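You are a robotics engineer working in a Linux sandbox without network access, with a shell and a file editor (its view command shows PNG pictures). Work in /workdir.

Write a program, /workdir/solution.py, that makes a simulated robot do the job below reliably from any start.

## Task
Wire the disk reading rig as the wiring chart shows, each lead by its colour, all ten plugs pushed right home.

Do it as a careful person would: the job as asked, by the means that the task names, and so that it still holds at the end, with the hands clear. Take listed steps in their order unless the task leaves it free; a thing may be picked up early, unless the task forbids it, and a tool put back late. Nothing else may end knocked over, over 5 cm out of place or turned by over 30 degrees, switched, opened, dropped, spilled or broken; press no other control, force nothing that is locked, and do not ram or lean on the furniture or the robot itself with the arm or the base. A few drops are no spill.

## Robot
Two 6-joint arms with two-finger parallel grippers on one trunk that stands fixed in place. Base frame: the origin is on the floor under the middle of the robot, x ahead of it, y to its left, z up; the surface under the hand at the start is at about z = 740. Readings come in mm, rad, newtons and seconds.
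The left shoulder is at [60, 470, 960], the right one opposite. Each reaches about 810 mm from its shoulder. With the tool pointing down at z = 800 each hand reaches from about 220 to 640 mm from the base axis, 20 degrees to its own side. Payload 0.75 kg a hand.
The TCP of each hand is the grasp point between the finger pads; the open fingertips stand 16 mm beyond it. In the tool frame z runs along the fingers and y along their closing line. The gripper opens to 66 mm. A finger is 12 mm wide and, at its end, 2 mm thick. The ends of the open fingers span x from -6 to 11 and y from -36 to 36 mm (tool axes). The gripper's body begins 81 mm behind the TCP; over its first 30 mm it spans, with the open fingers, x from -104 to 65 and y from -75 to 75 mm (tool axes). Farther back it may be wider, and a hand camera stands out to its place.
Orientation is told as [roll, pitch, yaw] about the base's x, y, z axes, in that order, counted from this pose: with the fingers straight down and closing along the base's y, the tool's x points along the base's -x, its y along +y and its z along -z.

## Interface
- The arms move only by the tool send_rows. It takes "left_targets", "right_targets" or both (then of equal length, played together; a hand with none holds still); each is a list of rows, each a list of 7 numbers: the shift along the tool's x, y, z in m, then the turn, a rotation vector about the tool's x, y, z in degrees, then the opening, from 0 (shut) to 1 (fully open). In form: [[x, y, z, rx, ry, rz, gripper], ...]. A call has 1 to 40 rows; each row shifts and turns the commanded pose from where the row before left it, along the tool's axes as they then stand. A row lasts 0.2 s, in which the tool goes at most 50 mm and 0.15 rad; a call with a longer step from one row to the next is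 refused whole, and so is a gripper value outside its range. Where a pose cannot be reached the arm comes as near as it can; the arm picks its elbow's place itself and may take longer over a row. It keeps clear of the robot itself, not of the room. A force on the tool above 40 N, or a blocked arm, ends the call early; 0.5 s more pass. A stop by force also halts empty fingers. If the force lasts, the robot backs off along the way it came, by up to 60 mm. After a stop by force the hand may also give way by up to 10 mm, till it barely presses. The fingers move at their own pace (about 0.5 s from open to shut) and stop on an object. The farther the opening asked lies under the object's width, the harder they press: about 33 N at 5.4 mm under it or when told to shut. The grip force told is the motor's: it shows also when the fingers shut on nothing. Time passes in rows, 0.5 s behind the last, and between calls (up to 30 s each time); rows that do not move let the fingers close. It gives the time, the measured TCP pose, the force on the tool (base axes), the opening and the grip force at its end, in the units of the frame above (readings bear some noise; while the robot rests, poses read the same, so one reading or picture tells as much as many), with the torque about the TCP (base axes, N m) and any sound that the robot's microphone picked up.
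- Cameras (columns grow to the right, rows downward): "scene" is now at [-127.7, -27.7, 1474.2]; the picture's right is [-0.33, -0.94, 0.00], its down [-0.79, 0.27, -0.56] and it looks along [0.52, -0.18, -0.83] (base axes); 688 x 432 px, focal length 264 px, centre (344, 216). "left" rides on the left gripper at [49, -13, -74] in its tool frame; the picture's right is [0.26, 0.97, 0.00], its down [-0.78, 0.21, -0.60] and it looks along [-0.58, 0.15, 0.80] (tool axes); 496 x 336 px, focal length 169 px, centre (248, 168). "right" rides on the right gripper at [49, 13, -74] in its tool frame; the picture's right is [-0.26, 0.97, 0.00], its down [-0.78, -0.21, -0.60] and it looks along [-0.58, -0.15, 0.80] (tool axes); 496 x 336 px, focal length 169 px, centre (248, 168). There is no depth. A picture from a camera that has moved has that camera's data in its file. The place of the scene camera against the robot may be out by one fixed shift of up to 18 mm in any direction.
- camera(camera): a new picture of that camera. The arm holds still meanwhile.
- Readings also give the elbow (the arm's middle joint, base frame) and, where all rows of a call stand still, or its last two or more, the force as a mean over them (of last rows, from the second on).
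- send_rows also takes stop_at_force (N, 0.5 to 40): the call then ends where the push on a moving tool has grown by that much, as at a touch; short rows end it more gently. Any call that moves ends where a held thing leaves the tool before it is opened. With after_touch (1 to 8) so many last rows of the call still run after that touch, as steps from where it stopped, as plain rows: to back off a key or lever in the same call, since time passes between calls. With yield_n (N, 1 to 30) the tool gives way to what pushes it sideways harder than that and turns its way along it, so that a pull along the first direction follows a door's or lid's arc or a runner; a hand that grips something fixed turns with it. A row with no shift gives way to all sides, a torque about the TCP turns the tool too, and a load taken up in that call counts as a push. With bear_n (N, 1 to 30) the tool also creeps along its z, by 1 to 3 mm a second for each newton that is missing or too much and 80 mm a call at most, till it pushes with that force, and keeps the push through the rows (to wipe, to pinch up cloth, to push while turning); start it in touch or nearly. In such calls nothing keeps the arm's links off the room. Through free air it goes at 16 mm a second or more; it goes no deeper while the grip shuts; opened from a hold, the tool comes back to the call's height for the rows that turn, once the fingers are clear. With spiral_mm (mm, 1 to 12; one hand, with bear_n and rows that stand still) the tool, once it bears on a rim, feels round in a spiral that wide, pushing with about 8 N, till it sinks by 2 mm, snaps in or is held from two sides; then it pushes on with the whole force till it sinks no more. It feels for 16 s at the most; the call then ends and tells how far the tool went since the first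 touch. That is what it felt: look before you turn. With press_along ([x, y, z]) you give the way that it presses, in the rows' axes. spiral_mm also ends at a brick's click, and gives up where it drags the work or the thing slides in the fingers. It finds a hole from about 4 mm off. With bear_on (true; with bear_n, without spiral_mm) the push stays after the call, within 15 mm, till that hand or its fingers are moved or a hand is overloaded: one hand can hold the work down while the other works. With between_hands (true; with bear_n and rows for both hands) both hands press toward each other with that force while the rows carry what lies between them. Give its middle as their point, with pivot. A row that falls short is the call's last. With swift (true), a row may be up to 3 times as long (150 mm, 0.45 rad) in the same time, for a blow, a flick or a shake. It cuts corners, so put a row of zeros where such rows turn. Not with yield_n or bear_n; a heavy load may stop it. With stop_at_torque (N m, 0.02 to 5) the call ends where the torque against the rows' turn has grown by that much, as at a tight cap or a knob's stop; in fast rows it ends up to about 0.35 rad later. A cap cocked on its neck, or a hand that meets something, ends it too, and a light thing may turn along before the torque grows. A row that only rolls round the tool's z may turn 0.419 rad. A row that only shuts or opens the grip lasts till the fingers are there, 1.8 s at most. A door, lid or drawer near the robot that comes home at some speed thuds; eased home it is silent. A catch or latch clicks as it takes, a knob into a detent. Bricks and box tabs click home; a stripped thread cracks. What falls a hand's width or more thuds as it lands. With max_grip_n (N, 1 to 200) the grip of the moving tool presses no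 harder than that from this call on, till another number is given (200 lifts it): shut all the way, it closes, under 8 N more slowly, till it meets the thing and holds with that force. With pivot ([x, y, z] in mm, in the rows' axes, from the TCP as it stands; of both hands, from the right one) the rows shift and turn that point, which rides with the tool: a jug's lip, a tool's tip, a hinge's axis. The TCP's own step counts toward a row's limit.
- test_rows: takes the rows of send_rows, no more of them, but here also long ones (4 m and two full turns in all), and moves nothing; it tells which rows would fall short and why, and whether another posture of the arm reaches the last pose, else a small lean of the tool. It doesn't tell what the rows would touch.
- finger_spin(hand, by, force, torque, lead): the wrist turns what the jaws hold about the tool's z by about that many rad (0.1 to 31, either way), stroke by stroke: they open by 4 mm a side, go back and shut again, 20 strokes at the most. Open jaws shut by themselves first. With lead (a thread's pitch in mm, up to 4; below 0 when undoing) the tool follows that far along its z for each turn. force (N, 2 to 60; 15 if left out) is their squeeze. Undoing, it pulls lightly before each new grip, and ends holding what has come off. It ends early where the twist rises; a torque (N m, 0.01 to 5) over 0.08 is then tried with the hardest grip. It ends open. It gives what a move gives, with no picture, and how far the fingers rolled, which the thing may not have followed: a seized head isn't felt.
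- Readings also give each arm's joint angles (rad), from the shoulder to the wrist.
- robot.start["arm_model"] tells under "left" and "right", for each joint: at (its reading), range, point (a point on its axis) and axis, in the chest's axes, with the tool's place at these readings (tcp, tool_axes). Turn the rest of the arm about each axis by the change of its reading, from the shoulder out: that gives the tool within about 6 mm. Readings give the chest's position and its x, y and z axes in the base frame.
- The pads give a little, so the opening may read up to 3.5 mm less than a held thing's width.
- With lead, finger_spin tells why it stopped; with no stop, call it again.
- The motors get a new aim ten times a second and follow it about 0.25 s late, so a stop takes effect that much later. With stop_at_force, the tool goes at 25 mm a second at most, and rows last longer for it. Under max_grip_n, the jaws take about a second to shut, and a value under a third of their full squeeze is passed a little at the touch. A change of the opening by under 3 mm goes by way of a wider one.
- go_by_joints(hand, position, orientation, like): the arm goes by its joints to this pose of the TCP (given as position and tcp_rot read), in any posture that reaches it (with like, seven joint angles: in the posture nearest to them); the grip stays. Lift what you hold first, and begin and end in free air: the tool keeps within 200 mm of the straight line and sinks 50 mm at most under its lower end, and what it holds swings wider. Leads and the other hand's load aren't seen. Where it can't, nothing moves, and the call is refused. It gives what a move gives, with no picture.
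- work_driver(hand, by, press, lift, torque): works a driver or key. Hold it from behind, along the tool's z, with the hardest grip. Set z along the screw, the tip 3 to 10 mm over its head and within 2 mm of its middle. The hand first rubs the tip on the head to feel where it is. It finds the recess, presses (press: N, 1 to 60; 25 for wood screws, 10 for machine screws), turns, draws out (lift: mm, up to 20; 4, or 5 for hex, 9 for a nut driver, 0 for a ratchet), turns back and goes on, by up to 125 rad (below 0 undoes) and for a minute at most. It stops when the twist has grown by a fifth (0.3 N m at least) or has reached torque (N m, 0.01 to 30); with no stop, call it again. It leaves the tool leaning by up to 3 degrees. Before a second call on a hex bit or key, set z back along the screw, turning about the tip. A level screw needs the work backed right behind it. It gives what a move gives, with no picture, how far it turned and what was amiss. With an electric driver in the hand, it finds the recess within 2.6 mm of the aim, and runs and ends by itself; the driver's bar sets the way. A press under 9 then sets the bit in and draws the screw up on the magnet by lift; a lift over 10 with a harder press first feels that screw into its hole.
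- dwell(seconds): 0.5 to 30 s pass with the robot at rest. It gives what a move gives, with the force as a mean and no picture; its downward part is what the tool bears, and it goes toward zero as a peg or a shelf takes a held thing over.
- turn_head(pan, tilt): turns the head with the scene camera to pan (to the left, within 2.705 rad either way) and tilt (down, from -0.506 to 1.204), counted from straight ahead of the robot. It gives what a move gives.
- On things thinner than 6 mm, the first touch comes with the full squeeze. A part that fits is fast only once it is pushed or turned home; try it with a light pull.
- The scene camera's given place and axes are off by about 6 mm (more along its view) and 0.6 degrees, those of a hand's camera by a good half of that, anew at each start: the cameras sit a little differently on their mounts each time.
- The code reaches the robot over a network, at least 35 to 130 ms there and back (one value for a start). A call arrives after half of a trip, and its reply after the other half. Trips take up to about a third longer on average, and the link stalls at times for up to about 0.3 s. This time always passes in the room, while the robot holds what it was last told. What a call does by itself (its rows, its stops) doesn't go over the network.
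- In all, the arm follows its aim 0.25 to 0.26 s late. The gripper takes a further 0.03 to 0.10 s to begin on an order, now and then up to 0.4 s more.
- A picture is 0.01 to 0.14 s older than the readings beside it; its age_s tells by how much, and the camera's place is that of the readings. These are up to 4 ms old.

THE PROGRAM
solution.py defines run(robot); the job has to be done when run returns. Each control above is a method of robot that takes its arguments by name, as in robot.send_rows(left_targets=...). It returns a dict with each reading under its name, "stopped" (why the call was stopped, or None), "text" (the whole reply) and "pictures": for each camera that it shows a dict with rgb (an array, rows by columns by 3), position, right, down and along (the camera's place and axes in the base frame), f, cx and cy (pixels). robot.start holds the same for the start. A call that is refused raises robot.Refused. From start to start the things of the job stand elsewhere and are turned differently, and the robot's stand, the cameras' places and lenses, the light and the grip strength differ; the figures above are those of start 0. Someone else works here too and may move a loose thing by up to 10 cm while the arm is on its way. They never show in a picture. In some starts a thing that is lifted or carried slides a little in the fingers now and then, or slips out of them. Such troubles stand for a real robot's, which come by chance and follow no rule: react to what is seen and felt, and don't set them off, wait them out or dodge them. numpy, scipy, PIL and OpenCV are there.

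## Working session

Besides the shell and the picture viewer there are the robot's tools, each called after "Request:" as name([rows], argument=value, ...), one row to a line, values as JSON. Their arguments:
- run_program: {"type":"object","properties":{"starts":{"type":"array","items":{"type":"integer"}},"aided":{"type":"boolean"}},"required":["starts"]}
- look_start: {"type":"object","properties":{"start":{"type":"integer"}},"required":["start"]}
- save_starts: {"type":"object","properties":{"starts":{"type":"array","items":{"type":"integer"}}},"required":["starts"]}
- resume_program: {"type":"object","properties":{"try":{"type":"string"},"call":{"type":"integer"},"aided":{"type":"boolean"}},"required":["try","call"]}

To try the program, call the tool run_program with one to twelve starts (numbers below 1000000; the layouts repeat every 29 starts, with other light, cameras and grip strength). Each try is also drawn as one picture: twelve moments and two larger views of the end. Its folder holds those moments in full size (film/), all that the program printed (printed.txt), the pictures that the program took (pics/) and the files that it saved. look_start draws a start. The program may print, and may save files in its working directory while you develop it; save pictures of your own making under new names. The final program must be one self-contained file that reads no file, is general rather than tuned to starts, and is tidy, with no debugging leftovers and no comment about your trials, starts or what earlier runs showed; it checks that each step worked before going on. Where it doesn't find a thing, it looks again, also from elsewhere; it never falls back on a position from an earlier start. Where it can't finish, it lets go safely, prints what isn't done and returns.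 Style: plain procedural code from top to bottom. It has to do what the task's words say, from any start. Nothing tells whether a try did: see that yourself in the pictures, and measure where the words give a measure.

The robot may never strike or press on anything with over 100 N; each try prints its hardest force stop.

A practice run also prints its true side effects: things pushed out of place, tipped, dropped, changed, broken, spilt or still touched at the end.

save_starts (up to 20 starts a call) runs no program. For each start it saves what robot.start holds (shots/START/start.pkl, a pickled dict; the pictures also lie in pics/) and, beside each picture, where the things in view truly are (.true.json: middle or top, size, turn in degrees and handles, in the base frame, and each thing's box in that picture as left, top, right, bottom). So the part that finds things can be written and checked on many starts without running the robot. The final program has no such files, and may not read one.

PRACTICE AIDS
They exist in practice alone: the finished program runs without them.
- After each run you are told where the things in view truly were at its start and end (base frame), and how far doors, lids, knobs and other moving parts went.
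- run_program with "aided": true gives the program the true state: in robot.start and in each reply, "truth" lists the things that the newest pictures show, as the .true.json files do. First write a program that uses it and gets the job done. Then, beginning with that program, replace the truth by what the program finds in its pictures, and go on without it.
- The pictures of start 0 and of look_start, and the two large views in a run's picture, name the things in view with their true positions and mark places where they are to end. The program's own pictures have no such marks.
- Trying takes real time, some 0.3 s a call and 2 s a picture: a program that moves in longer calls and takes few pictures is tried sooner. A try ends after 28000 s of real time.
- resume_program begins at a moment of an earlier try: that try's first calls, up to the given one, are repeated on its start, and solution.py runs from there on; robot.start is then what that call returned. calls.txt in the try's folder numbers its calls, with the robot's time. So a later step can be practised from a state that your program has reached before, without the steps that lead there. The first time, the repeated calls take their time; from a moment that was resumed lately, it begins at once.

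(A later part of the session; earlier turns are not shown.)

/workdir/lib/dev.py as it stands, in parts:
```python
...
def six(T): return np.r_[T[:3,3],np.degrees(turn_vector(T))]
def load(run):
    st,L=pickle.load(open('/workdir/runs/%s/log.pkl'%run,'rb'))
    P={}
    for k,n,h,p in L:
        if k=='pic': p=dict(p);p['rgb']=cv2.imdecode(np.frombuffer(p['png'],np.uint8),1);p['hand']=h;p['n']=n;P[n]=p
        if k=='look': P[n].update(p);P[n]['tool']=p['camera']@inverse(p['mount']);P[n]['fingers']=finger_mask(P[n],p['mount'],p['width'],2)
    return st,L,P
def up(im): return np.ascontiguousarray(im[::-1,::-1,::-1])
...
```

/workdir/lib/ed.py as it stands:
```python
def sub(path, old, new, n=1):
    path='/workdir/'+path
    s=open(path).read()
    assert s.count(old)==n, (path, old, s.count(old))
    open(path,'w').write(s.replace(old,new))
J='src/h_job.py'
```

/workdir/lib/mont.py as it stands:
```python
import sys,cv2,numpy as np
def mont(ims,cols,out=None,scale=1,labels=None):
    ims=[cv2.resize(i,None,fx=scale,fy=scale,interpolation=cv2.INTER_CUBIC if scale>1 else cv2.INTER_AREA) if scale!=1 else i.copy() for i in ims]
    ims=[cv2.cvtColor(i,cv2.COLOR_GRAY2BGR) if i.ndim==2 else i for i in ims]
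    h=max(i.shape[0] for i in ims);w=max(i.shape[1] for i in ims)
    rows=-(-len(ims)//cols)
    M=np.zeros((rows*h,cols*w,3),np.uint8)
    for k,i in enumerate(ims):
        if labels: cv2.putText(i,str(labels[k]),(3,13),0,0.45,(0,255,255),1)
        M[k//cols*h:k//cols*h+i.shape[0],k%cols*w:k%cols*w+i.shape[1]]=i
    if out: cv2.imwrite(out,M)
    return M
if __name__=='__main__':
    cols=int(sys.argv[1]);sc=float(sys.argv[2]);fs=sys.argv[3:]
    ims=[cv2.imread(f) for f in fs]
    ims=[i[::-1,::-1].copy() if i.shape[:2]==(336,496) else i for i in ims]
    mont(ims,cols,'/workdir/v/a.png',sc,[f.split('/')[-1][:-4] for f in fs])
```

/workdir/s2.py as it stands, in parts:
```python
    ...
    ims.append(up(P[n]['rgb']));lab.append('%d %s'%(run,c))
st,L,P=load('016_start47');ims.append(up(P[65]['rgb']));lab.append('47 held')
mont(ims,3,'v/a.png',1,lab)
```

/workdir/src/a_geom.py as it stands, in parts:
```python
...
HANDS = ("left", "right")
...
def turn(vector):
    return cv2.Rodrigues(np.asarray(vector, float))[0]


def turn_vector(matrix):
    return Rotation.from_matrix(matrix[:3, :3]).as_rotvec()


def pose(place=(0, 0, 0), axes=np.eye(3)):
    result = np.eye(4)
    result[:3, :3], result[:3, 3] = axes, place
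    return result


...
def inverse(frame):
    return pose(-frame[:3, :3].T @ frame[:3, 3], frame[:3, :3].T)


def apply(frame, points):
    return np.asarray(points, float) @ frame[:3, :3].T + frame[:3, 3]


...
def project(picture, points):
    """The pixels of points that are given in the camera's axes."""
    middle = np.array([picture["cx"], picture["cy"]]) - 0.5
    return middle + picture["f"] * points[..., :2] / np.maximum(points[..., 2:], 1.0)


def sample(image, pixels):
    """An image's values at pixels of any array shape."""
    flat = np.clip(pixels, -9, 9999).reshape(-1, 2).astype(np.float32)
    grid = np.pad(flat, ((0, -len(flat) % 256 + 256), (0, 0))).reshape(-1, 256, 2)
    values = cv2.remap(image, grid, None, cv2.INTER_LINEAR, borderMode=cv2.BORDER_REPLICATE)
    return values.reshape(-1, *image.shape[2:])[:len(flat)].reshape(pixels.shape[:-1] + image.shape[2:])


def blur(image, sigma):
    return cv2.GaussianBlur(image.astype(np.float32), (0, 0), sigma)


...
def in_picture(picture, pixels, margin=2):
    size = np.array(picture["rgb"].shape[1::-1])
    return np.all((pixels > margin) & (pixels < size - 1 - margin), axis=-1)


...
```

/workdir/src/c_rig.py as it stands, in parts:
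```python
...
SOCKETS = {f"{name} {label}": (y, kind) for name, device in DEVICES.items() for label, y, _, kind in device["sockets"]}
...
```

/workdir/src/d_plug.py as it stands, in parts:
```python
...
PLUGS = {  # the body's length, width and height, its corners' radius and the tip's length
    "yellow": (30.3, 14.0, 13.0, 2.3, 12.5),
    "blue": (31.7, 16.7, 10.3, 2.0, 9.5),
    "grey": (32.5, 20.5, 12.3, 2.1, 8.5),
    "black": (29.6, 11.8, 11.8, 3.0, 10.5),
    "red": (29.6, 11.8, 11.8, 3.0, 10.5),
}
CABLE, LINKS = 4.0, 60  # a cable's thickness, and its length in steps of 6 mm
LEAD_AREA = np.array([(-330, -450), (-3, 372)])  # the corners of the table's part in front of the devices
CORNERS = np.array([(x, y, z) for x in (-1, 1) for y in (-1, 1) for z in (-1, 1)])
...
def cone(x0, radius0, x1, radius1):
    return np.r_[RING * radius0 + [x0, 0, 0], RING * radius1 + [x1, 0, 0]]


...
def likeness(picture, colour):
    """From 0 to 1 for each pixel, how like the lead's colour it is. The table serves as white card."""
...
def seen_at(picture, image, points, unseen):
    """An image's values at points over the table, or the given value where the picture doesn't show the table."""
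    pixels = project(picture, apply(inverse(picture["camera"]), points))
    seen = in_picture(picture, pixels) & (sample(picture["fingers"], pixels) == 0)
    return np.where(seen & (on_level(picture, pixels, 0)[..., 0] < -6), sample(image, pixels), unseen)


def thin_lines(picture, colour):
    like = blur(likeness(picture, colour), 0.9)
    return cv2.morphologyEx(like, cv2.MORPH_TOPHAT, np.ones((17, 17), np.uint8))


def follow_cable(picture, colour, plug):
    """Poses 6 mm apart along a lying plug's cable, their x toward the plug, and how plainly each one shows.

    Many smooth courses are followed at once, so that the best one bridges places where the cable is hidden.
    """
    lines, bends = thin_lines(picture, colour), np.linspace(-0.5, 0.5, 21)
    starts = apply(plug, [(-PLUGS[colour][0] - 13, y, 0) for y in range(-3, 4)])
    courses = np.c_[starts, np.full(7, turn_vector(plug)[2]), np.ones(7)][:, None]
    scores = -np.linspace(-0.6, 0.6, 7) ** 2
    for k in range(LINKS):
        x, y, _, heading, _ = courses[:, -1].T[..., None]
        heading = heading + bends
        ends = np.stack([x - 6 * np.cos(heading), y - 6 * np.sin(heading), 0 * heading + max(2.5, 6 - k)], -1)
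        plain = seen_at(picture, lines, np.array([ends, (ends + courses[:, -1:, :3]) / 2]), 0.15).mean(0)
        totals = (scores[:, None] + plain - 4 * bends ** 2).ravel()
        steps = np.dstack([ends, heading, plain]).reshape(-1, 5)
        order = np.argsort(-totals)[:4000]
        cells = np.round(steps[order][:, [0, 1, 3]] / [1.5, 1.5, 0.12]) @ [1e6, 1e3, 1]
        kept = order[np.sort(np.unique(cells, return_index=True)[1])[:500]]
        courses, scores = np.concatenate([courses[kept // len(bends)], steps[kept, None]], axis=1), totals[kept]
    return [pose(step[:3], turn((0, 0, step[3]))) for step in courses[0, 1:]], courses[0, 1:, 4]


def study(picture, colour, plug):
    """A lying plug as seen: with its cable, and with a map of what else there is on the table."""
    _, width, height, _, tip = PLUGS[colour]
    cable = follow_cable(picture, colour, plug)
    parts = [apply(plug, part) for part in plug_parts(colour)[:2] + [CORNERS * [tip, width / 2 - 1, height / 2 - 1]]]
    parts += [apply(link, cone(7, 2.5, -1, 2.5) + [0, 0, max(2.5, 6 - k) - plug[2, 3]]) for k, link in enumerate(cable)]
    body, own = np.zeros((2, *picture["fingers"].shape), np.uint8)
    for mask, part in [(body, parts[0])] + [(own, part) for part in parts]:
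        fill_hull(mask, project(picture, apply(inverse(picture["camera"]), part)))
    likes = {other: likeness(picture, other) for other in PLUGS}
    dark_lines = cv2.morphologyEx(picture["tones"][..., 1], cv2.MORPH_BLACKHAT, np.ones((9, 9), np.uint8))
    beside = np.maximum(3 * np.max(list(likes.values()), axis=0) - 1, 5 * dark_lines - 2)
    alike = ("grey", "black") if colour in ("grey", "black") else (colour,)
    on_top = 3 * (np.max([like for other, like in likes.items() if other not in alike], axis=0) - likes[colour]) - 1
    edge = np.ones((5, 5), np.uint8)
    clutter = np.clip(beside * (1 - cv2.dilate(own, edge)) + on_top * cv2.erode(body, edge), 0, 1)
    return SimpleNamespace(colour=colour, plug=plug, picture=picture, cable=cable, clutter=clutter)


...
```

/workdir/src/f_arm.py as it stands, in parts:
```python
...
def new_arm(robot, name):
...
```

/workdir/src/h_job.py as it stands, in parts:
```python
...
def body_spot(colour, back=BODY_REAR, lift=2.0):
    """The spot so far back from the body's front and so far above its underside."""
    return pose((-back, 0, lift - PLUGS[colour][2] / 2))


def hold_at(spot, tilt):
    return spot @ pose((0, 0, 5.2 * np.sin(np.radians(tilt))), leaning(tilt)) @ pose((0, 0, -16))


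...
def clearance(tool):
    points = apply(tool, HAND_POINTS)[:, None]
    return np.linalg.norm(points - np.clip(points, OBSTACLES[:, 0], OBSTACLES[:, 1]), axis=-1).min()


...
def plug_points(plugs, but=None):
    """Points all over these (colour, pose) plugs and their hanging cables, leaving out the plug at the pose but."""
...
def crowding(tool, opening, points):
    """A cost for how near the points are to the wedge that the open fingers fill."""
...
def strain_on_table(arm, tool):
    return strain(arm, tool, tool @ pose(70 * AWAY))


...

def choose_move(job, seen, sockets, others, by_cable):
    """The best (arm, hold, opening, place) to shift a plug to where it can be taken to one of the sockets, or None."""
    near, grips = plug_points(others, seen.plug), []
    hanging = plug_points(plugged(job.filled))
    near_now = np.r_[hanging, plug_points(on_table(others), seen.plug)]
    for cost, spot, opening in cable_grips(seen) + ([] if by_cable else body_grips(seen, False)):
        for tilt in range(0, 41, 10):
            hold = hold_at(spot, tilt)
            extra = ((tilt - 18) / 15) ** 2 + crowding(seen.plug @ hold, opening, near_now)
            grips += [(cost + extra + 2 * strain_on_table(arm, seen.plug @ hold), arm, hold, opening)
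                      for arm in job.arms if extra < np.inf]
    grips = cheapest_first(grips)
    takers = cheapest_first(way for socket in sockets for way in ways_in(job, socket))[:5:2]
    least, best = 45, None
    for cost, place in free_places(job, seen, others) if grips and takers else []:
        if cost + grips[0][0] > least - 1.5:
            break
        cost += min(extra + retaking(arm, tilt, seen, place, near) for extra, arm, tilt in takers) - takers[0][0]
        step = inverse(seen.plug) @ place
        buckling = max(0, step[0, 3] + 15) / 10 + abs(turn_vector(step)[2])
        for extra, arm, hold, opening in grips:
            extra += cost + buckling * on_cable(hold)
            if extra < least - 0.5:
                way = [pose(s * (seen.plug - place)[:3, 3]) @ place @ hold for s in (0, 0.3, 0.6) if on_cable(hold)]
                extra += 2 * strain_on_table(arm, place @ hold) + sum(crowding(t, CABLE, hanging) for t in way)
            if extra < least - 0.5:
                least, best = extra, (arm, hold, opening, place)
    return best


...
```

View /workdir/v/a.png

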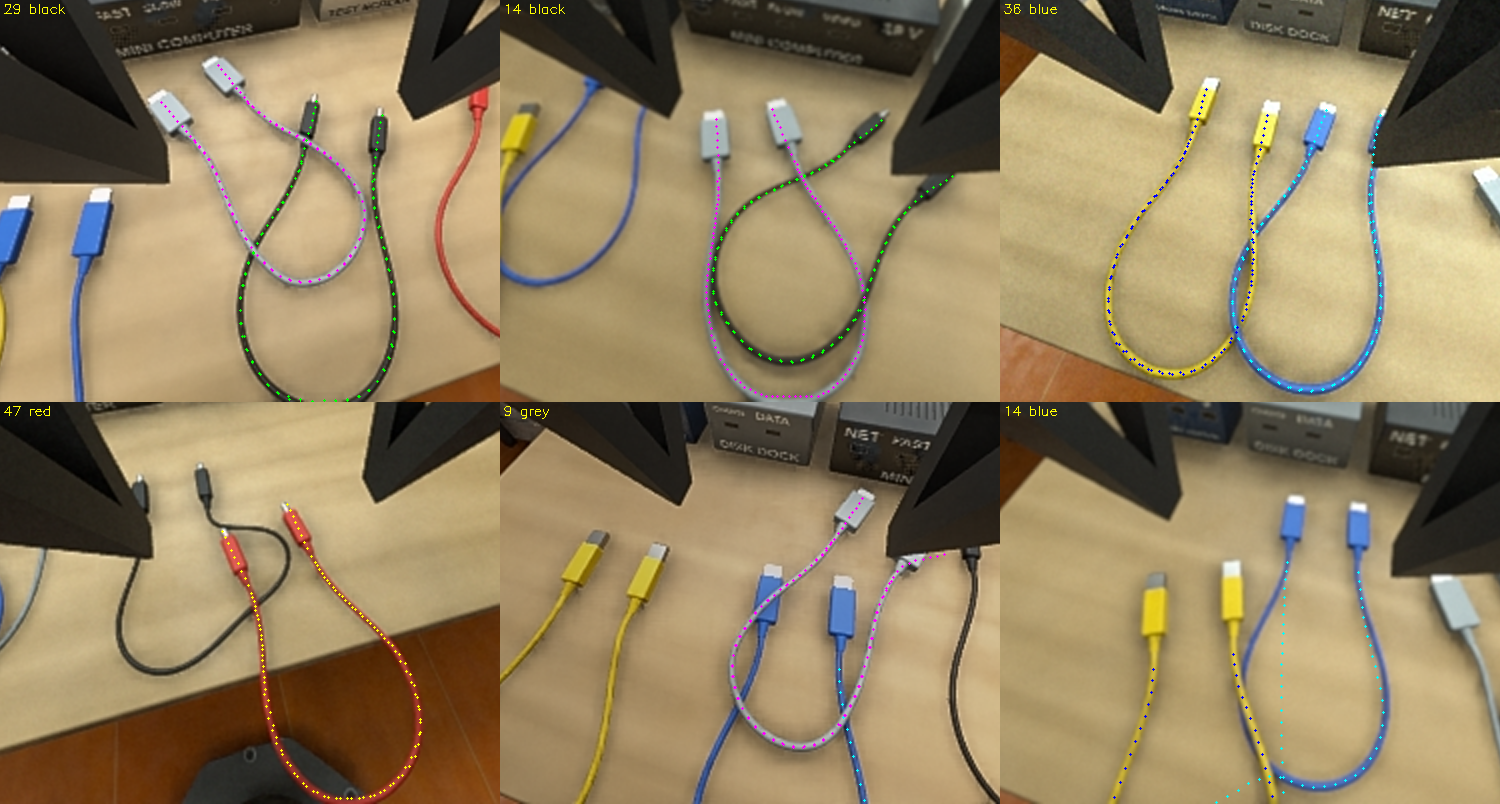

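```bash
cd /workdir && sed -i 's/CABLE, LINKS = 4.0, 60/CABLE, LINKS = 4.0, 52/' src/d_plug.py && cat > s4.py <<'E'
exec(open('lib/dev.py').read())
import collections
V=collections.defaultdict(list)
for run in (29, 14, 36, 47, 15, 17, 12, 3, 4, 9):
    st,L,P=load('017_start%d'%run)
    for e in [e for e in L if e[0]=='ov']:
        p=P[e[1]];c=e[2];T,M=e[3][0]
        links,pl=follow_cable(p,c,T)
        if np.linalg.norm(links[-1][:2,3]-apply(M,(-PLUGS[c][0]-13,0,0))[:2])>10: print('lost',run,c);continue
        rel=blur(p['rgb'],0.6)/(cv2.medianBlur(p['rgb'],21)+1.)-1
        q=project(p,apply(inverse(p['camera']),np.array(links)[:,:3,3]));ok=in_picture(p,q)
        v=sample(rel.astype(np.float32),q)
        V[c].append(np.r_[np.median(v[ok],0),np.median(v[2:10],0),np.median(v[ok&(abs(np.arange(52)-26)<12)],0)])
for c in V: print(c);print(np.array(V[c]))
E
python3 s4.py 2>&1 | grep -v Warn
```

```text
lost 14 blue
lost 14 yellow
lost 47 blue
lost 15 blue
lost 17 blue
lost 12 grey
lost 12 blue
lost 4 black
lost 4 blue
lost 9 blue
red
[[-0.07 -0.49 -0.47 -0.2  -0.52 -0.53  0.03 -0.48 -0.44]
 [-0.13 -0.48 -0.49 -0.16 -0.5  -0.52 -0.03 -0.48 -0.45]
 [-0.11 -0.47 -0.47 -0.13 -0.46 -0.47  0.04 -0.46 -0.42]
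 [ 0.38  0.03  0.04 -0.07 -0.48 -0.49  0.48  0.09  1.74]
 [-0.14 -0.5  -0.48 -0.15 -0.5  -0.49 -0.03 -0.5  -0.47]
 [-0.14 -0.47 -0.44 -0.18 -0.45 -0.44 -0.06 -0.48 -0.44]
 [-0.05 -0.46 -0.46 -0.16 -0.48 -0.48  0.11 -0.39 -0.31]
 [-0.09 -0.44 -0.46 -0.15 -0.46 -0.47  0.51  0.17  1.5 ]
 [-0.07 -0.42 -0.43 -0.12 -0.43 -0.43 -0.01 -0.42 -0.42]
 [-0.12 -0.5  -0.49 -0.2  -0.53 -0.55 -0.04 -0.5  -0.48]]
black
[[-0.61 -0.61 -0.61 -0.6  -0.61 -0.62 -0.63 -0.62 -0.59]
 [-0.54 -0.52 -0.52 -0.46 -0.48 -0.51 -0.57 -0.56 -0.52]
 [-0.6  -0.6  -0.63 -0.63 -0.65 -0.68 -0.59 -0.59 -0.57]
 [-0.61 -0.59 -0.59 -0.59 -0.59 -0.6  -0.63 -0.61 -0.59]
 [-0.6  -0.6  -0.59 -0.58 -0.59 -0.6  -0.59 -0.55 -0.48]
 [-0.62 -0.58 -0.57 -0.58 -0.56 -0.56 -0.63 -0.6  -0.56]
 [-0.59 -0.59 -0.6  -0.58 -0.6  -0.63 -0.61 -0.6  -0.57]
 [-0.56 -0.57 -0.58 -0.51 -0.55 -0.58 -0.6  -0.58 -0.56]
 [-0.63 -0.63 -0.64 -0.6  -0.62 -0.64 -0.63 -0.63 -0.62]]
grey
[[-0.05  0.07  0.3  -0.1   0.    0.2  -0.03  0.1   0.4 ]
 [-0.1   0.01  0.22 -0.18 -0.07  0.15 -0.01  0.1   0.39]
 [-0.17 -0.06  0.13 -0.2  -0.09  0.09 -0.12  0.01  0.28]
 [-0.12 -0.02  0.2  -0.14 -0.06  0.11 -0.07  0.08  0.42]
 [-0.12 -0.01  0.2  -0.13 -0.04  0.15 -0.05  0.09  0.36]
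 [-0.06  0.05  0.29 -0.08  0.03  0.2   0.11  0.28  0.66]
 [-0.07  0.03  0.19 -0.03  0.02  0.1  -0.06  0.06  0.4 ]
 [-0.13 -0.02  0.18 -0.11 -0.02  0.18 -0.11  0.02  0.32]
 [ 0.04  0.18  0.37 -0.01  0.1   0.29  0.05  0.22  0.57]]
blue
[[-0.29 -0.09  0.24 -0.44 -0.32  0.13  0.19  0.83  2.  ]
 [-0.49 -0.3   0.2  -0.44 -0.33  0.09 -0.49 -0.18  0.66]
 [-0.49 -0.33  0.18 -0.45 -0.33  0.06 -0.51 -0.28  0.4 ]]
yellow
[[ 0.06  0.06 -0.37  0.06  0.05 -0.35  0.08  0.08 -0.4 ]
 [ 0.09  0.1  -0.39 -0.03 -0.03 -0.43  0.11  0.12 -0.42]
 [ 0.09  0.08 -0.39  0.07  0.06 -0.35  0.14  0.14 -0.39]
 [ 0.09  0.08 -0.4   0.07  0.07 -0.39  0.22  0.23 -0.39]
 [ 0.1   0.1  -0.38  0.07  0.07 -0.37  0.16  0.16 -0.36]
 [ 0.02  0.08 -0.38 -0.04 -0.02 -0.39  0.07  0.14 -0.36]
 [ 0.11  0.2  -0.3   0.04  0.03 -0.39  1.09  1.64  0.31]
 [ 0.13  0.12 -0.43  0.07  0.06 -0.43  0.26  0.28 -0.42]
 [ 0.1   0.12 -0.37  0.09  0.09 -0.38  0.5   1.47  0.95]]
```

```bash
cd /workdir && python3 - <<'E'
exec(open('lib/ed.py').read())
D='src/d_plug.py'
s=open(D).read()
a=s.index('def thin_lines');b=s.index('def follow_cable')
s=s[:a]+'''def cable_maps(picture):
    """For each colour, from 0 to 1 for each pixel, how like that cable it stands out from the wood around it."""
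    if "cables" not in picture:
        image = blur(picture["rgb"], 0.6) + 5
        wood = (likeness(picture, "wood") * np.exp(3 * np.minimum(picture["tones"][..., 1], 0)) + 1e-6)[..., None]
        contrast = image * blur(wood, 7)[..., None] / blur(image * wood, 7) - 1
        maps = picture["cables"] = {}
        for colour, (thin, thick) in CONTRASTS.items():
            like = np.max([1.15 - 1.5 * np.linalg.norm(contrast - usual, axis=-1) / np.linalg.norm(usual)
                           for usual in np.linspace(thin, thick, 4)], axis=0)
            maps[colour] = blur(np.clip(like, 0, 1), 0.6)
        maps["grey"] = np.clip(maps["grey"] - 1.5 * cv2.dilate(maps["blue"] - maps["grey"], np.ones((3, 3))).clip(0), 0, 1)
    return picture["cables"]


'''+s[b:]
s=s.replace('thin_lines(picture, colour), np','cable_maps(picture)[colour], np')
s=s.replace('LEAD_AREA =','''CONTRASTS = {  # by what shares a cable is brighter than the wood in red, green and blue, where it shows thin and thick
    "yellow": ((0.0, 0.0, -0.33), (0.16, 0.16, -0.48)),
    "blue": ((-0.42, -0.32, 0.08), (-0.6, -0.3, 0.55)),
    "grey": ((-0.17, -0.07, 0.11), (-0.05, 0.1, 0.42)),
    "black": ((-0.5, -0.5, -0.52), (-0.75, -0.72, -0.66)),
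    "red": ((-0.16, -0.42, -0.42), (0.04, -0.58, -0.52)),
}
LEAD_AREA =''')
open(D,'w').write(s)
E
cat > s4.py <<'E'
exec(open('lib/dev.py').read())
for run in (29, 14, 36, 47, 15, 17, 12, 3, 4, 9):
    st,L,P=load('017_start%d'%run)
    for e in [e for e in L if e[0]=='ov']:
        p=P[e[1]];c=e[2];T,M=e[3][0]
        links,pl=follow_cable(p,c,T)
        d=np.linalg.norm(links[-1][:2,3]-apply(M,(-PLUGS[c][0]-13,0,0))[:2])
        if d>10 or run in(14,36): print(run,c,'%d'%d,''.join('%d'%min(9,v*10) for v in pl))
st,L,P=load('017_start14');ims=[]
for e in [e for e in L if e[0]=='ov'][1:2]:
    p=P[e[1]];ims=[up(p['rgb'])]+[(cable_maps(p)[c][::-1,::-1]*255).astype(np.uint8) for c in PLUGS]
mont([i[130:] for i in ims],3,'v/a.png',1,['']+list(PLUGS))
E
python3 s4.py
```

```text
14 red 2 9999988999988999999999888889998899998898888988888888
14 black 5 8889945988888888999999999999999999999999999999999988
14 grey 1 8888977878988899999866765587799896300064556545566265
14 blue 1 9888889888998710274510699999999999988877888988899999
14 yellow 6 7788989899789887664222202121245568998776744334335457
36 red 3 8899998888962898998999648889888889998899999988888899
36 black 4 8999899999999999999999999999999999999999999999999999
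36 grey 2 5523564775888888898777888789972332362222221233243433
36 blue 1 8987777774067999989899988888789999999888888788877889
36 yellow 2 6867668889888988988777667611111778309988775656666665
47 red 289 9989999998785355766444454545455655533333222123444444
12 grey 325 7766875799899811111111111111111111111111111111111111
3 yellow 284 6878799999888876666311321111111111111111111111111111
4 yellow 224 7999988898888988788876542111111111111111111111111111
9 yellow 271 6788889878998887770006863021364100566644433334543666
```

View /workdir/v/a.png

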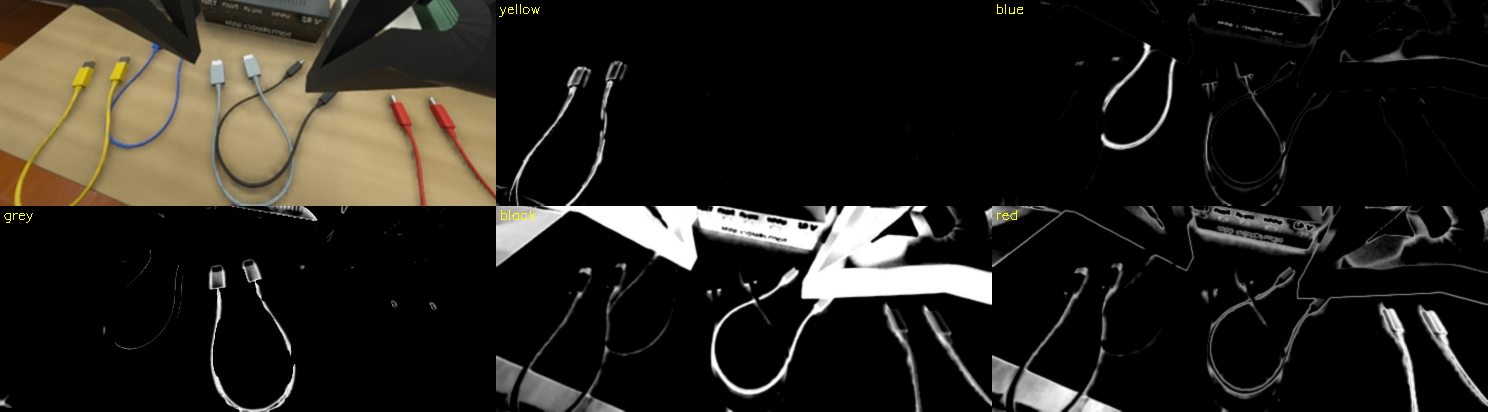

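```bash
cd /workdir && python3 - <<'E'
exec(open('lib/ed.py').read())
D='src/d_plug.py'
s=open(D).read()
a=s.index('def cable_maps');b=s.index('def study')
s=s[:a]+'''def cable_maps(picture):
    """For each colour, from 0 to 1 for each pixel, how like that cable it stands out from the wood around it."""
    if "cables" not in picture:
        image = blur(picture["rgb"], 0.6) + 5
        wood = (likeness(picture, "wood") * np.exp(3 * np.minimum(picture["tones"][..., 1], 0)) + 1e-6)[..., None]
        contrast = image * blur(wood, 7)[..., None] / blur(image * wood, 7) - 1
        likes = np.clip([np.max([1.15 - 1.5 * np.linalg.norm(contrast - usual, axis=-1) / np.linalg.norm(usual)
                                 for usual in np.linspace(*ends, 4)], axis=0) for ends in CONTRASTS.values()], 0, 1)
        margins = np.clip(1.3 * (likes - np.sort(likes, axis=0)[-2]), 0, 1)
        picture["cables"] = {colour: blur(margin, 0.7) for colour, margin in zip(CONTRASTS, margins)}
    return picture["cables"]


def follow_cable(picture, colour, plug):
    """Poses 6 mm apart along a lying plug's half of the cable, their x toward the plug, and how plainly each shows.

    Many smooth courses are followed at once, so that the best one bridges places where the cable is hidden.
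    """
    lines, bends = cable_maps(picture)[colour], np.linspace(-0.6, 0.6, 25)
    starts = apply(plug, [(-PLUGS[colour][0] - 13, y, 0) for y in range(-4, 5)])
    courses = np.c_[starts, np.full(9, turn_vector(plug)[2]), np.ones(9)][:, None]
    scores = -np.linspace(-0.7, 0.7, 9) ** 2
    for k in range(LINKS):
        x, y, _, heading, _ = courses[:, -1].T[..., None]
        heading = heading + bends
        ends = np.dstack([x - 6 * np.cos(heading), y - 6 * np.sin(heading), np.full_like(heading, max(2.5, 6 - k))])
        plain = seen_at(picture, lines, np.array([ends, (ends + courses[:, -1:, :3]) / 2]), 0.15).mean(0)
        totals = (scores[:, None] + plain - 4 * bends ** 2).ravel()
        steps = np.dstack([ends, heading, plain]).reshape(-1, 5)
        order = np.argsort(-totals)[:4000]
        cells = np.round(steps[order][:, [0, 1, 3]] / [1.5, 1.5, 0.12]) @ [1e6, 1e3, 1]
        kept = order[np.sort(np.unique(cells, return_index=True)[1])[:500]]
        courses, scores = np.concatenate([courses[kept // len(bends)], steps[kept, None]], axis=1), totals[kept]
    course = courses[0, 1:1 + np.argmax(np.cumsum(courses[0, :, 4] - 0.25))]
    return [pose(step[:3], turn((0, 0, step[3]))) for step in course], course[:, 4]


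'''+s[b:]
open(D,'w').write(s)
sub(D,"CABLE, LINKS = 4.0, 52  # a cable's thickness, and its length in steps of 6 mm","CABLE, LINKS = 4.0, 28  # a cable's thickness, and a good half of its length in steps of 6 mm")
sub(D,"    cable = follow_cable(picture, colour, plug)","    cable, plain = follow_cable(picture, colour, plug)")
sub(D,"    parts += [apply(link, cone(7, 2.5, -1, 2.5) + [0, 0, max(2.5, 6 - k) - plug[2, 3]]) for k, link in enumerate(cable)]",
"    parts += [apply(link, cone(7, 2.5, -1, 2.5)) for link, shown in zip(cable, plain) if shown > 0.3]")
sub(D,"cable=cable, clutter=clutter)","cable=cable, plain=plain, clutter=clutter)")
s=open(D).read().rstrip('\n')+'''


def course_of(seen):
    """Points about 2 mm apart from a seen plug's tip along its cable."""
    length, _, _, _, tip = PLUGS[seen.colour]
    return np.concatenate([apply(seen.plug, [(x, 0, 2) for x in np.arange(tip, -length - 13, -2)])]
                          + [apply(link, [(4, 0, 0), (2, 0, 0), (0, 0, 0)]) for link in seen.cable])


def crossing_over(seen, colour):
    """From 0 to 1, how plainly a cable of that colour passes over a seen plug or its cable."""
    maps = cable_maps(seen.picture)
    return seen_at(seen.picture, maps[colour] - maps[seen.colour], course_of(seen), 0).max()


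'''
open(D,'w').write(s)
E
cat > s5.py <<'E'
exec(open('lib/dev.py').read())
ims=[];lab=[]
for run in (29, 14, 36, 47, 15, 17, 12, 3, 4, 9):
    st,L,P=load('017_start%d'%run);o=[]
    for e in [e for e in L if e[0]=='ov']:
        p=P[e[1]];c=e[2]
        for T in e[3][0]:
            s=study(p,c,T)
            if len(s.cable)<20: o.append('%s short %d'%(c,len(s.cable)))
            for u in PLUGS:
                m=cable_maps(p)
                v=seen_at(p,m[u]-m[c],course_of(s),0);near=seen_at(p,cv2.dilate(blur(m[u],1),np.ones((5,5))),course_of(s),0)
                if u!=c and (v.max()>0.1 or near.max()>0.5):
                    k=np.argmax(v+near)
                    q=project(p,apply(inverse(p['camera']),course_of(s)[k]))
                    ims.append(up(cv2.resize(cv2.getRectSubPix(p['rgb'],(37,37),tuple(map(float,q))),None,fx=4,fy=4,interpolation=cv2.INTER_CUBIC)));lab.append('%d %s/%s %.2f %.1f'%(run,u[:3],c[:3],v[k],near[k]))
    print(run,o)
mont(ims,10,'v/a.png',1,lab)
E
python3 s5.py
```

```text
29 []
14 ['yellow short 19']
36 []
47 ['red short 17']
15 []
17 []
12 ['grey short 14', 'grey short 18']
3 ['red short 19']
4 ['yellow short 19']
9 []
```

View /workdir/v/a.png

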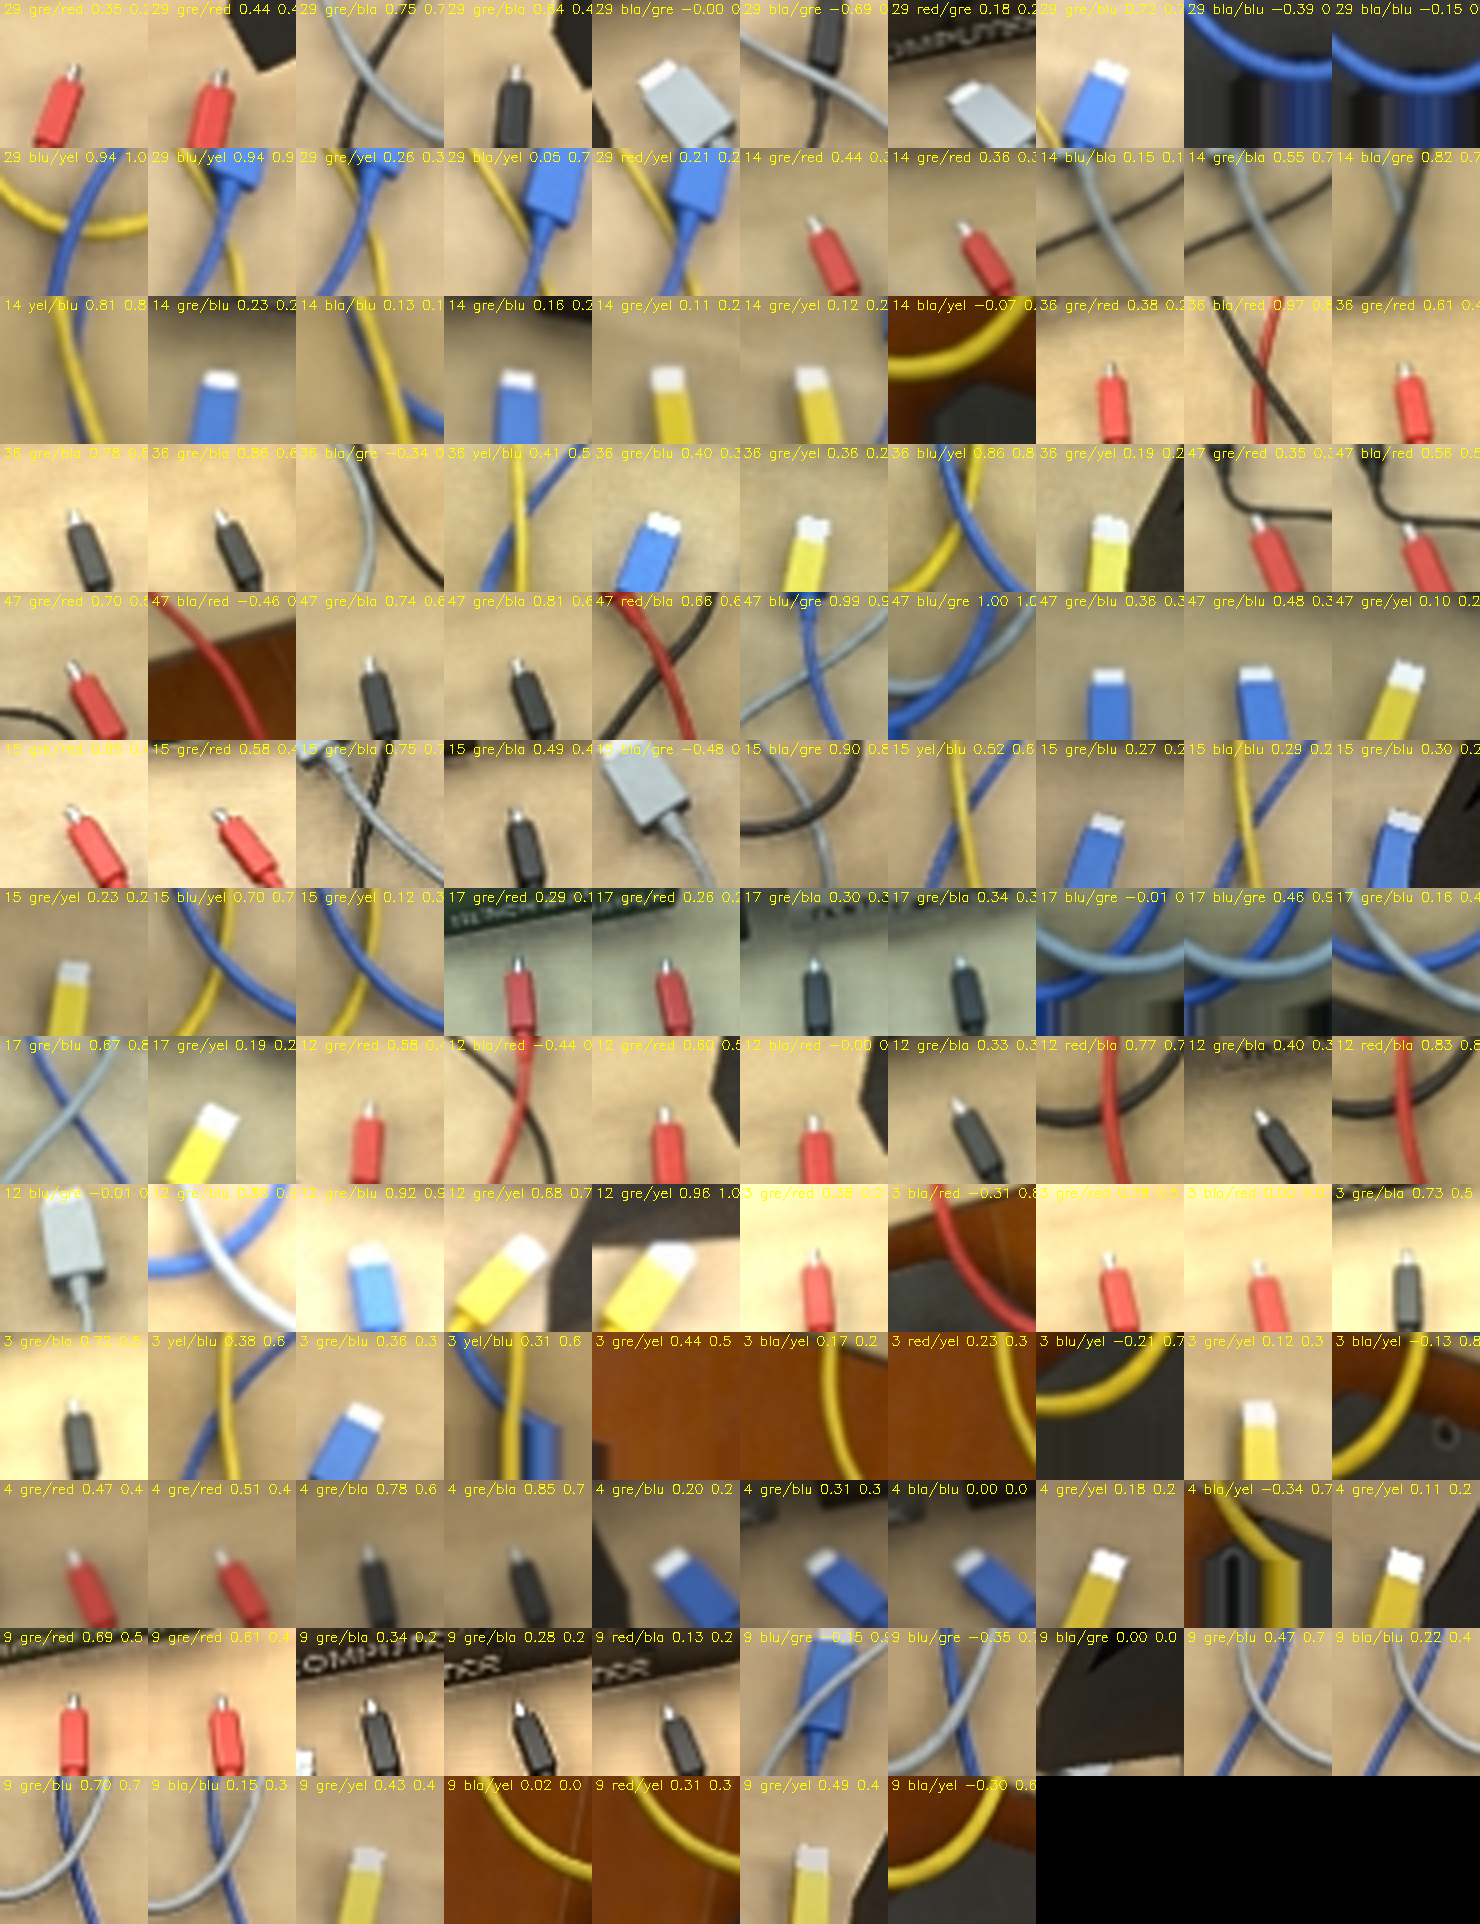

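```bash
cd /workdir && cat >> lib/dev.py <<'E'
def replay(run,fn,n):
    """job and args of a logged planner call at call number n"""
    st,L,P=load(run);rb=SimpleNamespace(start=st)
    e=[e for e in L if e[0]=='f:'+fn and e[1]==n][0];a=list(e[3][0])
    job=SimpleNamespace(arms=[new_arm(rb,h) for h in HANDS],filled=a[0] or set(),hints={})
    rig=[x[3]['rig'] for x in L if x[0]=='look'][0]
    for arm in job.arms:
        arm.rig=rig;lk=[x[3] for x in L if x[0]=='look' and x[2]==arm.name]
        k=min([x for x in L if x[0]=='look' and x[2]==arm.name],key=lambda x:abs(x[1]-n))[3]
        arm.error[6:9]=(k['camera']@inverse(k['mount']))[:3,3]-(inverse(rig)@k['read'])[:3,3]
    def un(x):
        if isinstance(x,(list,tuple)):
            if len(x)==3 and isinstance(x[0],str) and isinstance(x[2],int): return study(P[x[2]],x[0],x[1])
            return [un(y) for y in x]
        return x
    return job,un(a[1:]),P
_h=lambda h:'%d/%d'%(round(np.degrees(np.arccos(min(1,-h[2,2])))),round(np.linalg.norm(apply(h,(0,0,16))[:2])))
E
cat > s6.py <<'E'
exec(open('lib/dev.py').read())
for run,n in (('016_start14',277),('016_start36',356),('016_start47',103),('016_start29',110)):
    job,(seen,socks,others,bc),P=replay(run,'choose_move',n)
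    print(run,six(seen.plug),len(seen.cable),socks)
    near=plug_points(others,seen.plug)
    for tilt in (-20,-10,0,10,20,30,40):
        o=[]
        for back in (11,21):
            t=seen.plug@hold_at(body_spot(seen.colour,back),tilt)
            o.append('crowd %.1f clear %.0f strain %s'%(crowding(t,PLUGS[seen.colour][1]+8,near),clearance(t),['%.1f'%strain_on_table(a,t) for a in job.arms]))
        print('  ',tilt,o)
E
python3 s6.py
```

```text
016_start14 [-80.29 -54.76   6.12  -0.14   0.01  49.29] 8 ['screen VIDEO']
   -20 ["crowd inf clear 0 strain ['inf', 'inf']", "crowd inf clear 0 strain ['inf', 'inf']"]
   -10 ["crowd inf clear 10 strain ['inf', 'inf']", "crowd inf clear 10 strain ['inf', 'inf']"]
   0 ["crowd inf clear 31 strain ['inf', 'inf']", "crowd inf clear 31 strain ['inf', 'inf']"]
   10 ["crowd inf clear 41 strain ['inf', 'inf']", "crowd inf clear 44 strain ['inf', '3.2']"]
   20 ["crowd inf clear 49 strain ['inf', '0.0']", "crowd inf clear 50 strain ['inf', '0.0']"]
   30 ["crowd inf clear 43 strain ['inf', '0.0']", "crowd inf clear 43 strain ['inf', '0.0']"]
   40 ["crowd inf clear 29 strain ['inf', '3.4']", "crowd inf clear 29 strain ['inf', '4.1']"]
016_start36 [-25.18 196.81   6.46  -0.24   0.05   9.89] 13 ['computer NET']
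   -20 ["crowd inf clear 0 strain ['inf', 'inf']", "crowd inf clear 0 strain ['inf', 'inf']"]
   -10 ["crowd inf clear 0 strain ['inf', 'inf']", "crowd inf clear 0 strain ['inf', 'inf']"]
   0 ["crowd inf clear 0 strain ['inf', 'inf']", "crowd inf clear 0 strain ['inf', 'inf']"]
   10 ["crowd inf clear 0 strain ['inf', 'inf']", "crowd inf clear 0 strain ['inf', 'inf']"]
   20 ["crowd inf clear 5 strain ['inf', 'inf']", "crowd inf clear 15 strain ['0.1', 'inf']"]
   30 ["crowd inf clear 30 strain ['0.0', 'inf']", "crowd inf clear 39 strain ['0.0', 'inf']"]
   40 ["crowd inf clear 29 strain ['0.0', 'inf']", "crowd inf clear 29 strain ['0.0', 'inf']"]
016_start47 [ -40.39 -252.91    5.89   -0.01   -0.06  -91.44] 3 ['supply 19 V']
   -20 ["crowd 4.7 clear 0 strain ['inf', 'inf']", "crowd 0.0 clear 0 strain ['inf', 'inf']"]
   -10 ["crowd 0.0 clear 0 strain ['inf', 'inf']", "crowd 0.0 clear 0 strain ['inf', 'inf']"]
   0 ["crowd 0.0 clear 0 strain ['inf', 'inf']", "crowd 0.0 clear 0 strain ['inf', 'inf']"]
   10 ["crowd 0.0 clear 0 strain ['inf', 'inf']", "crowd inf clear 0 strain ['inf', 'inf']"]
   20 ["crowd inf clear 0 strain ['inf', 'inf']", "crowd inf clear 0 strain ['inf', 'inf']"]
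   30 ["crowd inf clear 0 strain ['inf', 'inf']", "crowd inf clear 0 strain ['inf', 'inf']"]
   40 ["crowd inf clear 0 strain ['inf', 'inf']", "crowd inf clear 0 strain ['inf', 'inf']"]
016_start29 [-11.3   12.16   6.17  -0.17  -0.18  65.91] 28 ['screen VIDEO']
   -20 ["crowd 0.0 clear 0 strain ['inf', 'inf']", "crowd 0.3 clear 0 strain ['inf', 'inf']"]
   -10 ["crowd 0.0 clear 0 strain ['inf', 'inf']", "crowd 0.0 clear 0 strain ['inf', 'inf']"]
   0 ["crowd 0.0 clear 0 strain ['inf', 'inf']", "crowd 0.0 clear 0 strain ['inf', 'inf']"]
   10 ["crowd 0.0 clear 0 strain ['inf', 'inf']", "crowd 0.0 clear 0 strain ['inf', 'inf']"]
   20 ["crowd 0.0 clear 0 strain ['inf', 'inf']", "crowd 0.0 clear 0 strain ['inf', 'inf']"]
   30 ["crowd 0.0 clear 0 strain ['inf', 'inf']", "crowd 0.0 clear 0 strain ['inf', 'inf']"]
   40 ["crowd 1.4 clear 0 strain ['inf', 'inf']", "crowd inf clear 0 strain ['inf', 'inf']"]
```

```bash
cd /workdir && cat > s6.py <<'E'
exec(open('lib/dev.py').read())
for run,n in (('016_start14',277),('016_start36',356)):
    job,(seen,socks,others,bc),P=replay(run,'choose_move',n)
    t=seen.plug@hold_at(body_spot(seen.colour,15),25)
    for c,T in others:
        pts=plug_points([(c,T)],seen.plug)
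        if len(pts) and crowding(t,PLUGS[seen.colour][1]+8,pts)>0:
            x,y,z=apply(inverse(t),pts).T;u=16-z
            room=np.max([-u, x - 5.2 - 0.18 * u, -x - 5.2 - 0.37 * u, abs(y) - (PLUGS[seen.colour][1]+8) / 2 - 2 - 0.46 * u],0)
            print(run,c,six(T),room.min(),pts[room.argmin()])
print(SOCKETS)
E
python3 s6.py
```

```text
016_start14 black [ -0. -82.  40.   0.   0.   0.] -11.588774525249674 [-81.71 -86.29  35.33]
016_start36 blue [ -0. 159.  40.   0.   0.   0.] -1.7106696763394673 [-62.82 158.53  39.14]
{'switch 1': (315, 'network'), 'switch 2': (283, 'network'), 'switch 3': (253, 'network'), 'dock CHARGE': (197, 'data'), 'dock DATA': (159, 'data'), 'computer NET': (85, 'network'), 'computer FAST': (47, 'data'), 'computer SLOW': (9, 'data'), 'computer VIDEO': (-36, 'video'), 'computer 19 V': (-82, 'power'), 'screen VIDEO': (-153, 'video'), 'screen 12 V': (-203, 'power'), 'supply 19 V': (-263, 'power'), 'supply 12 V': (-297, 'power'), 'supply 5 V': (-331, 'power')}
```

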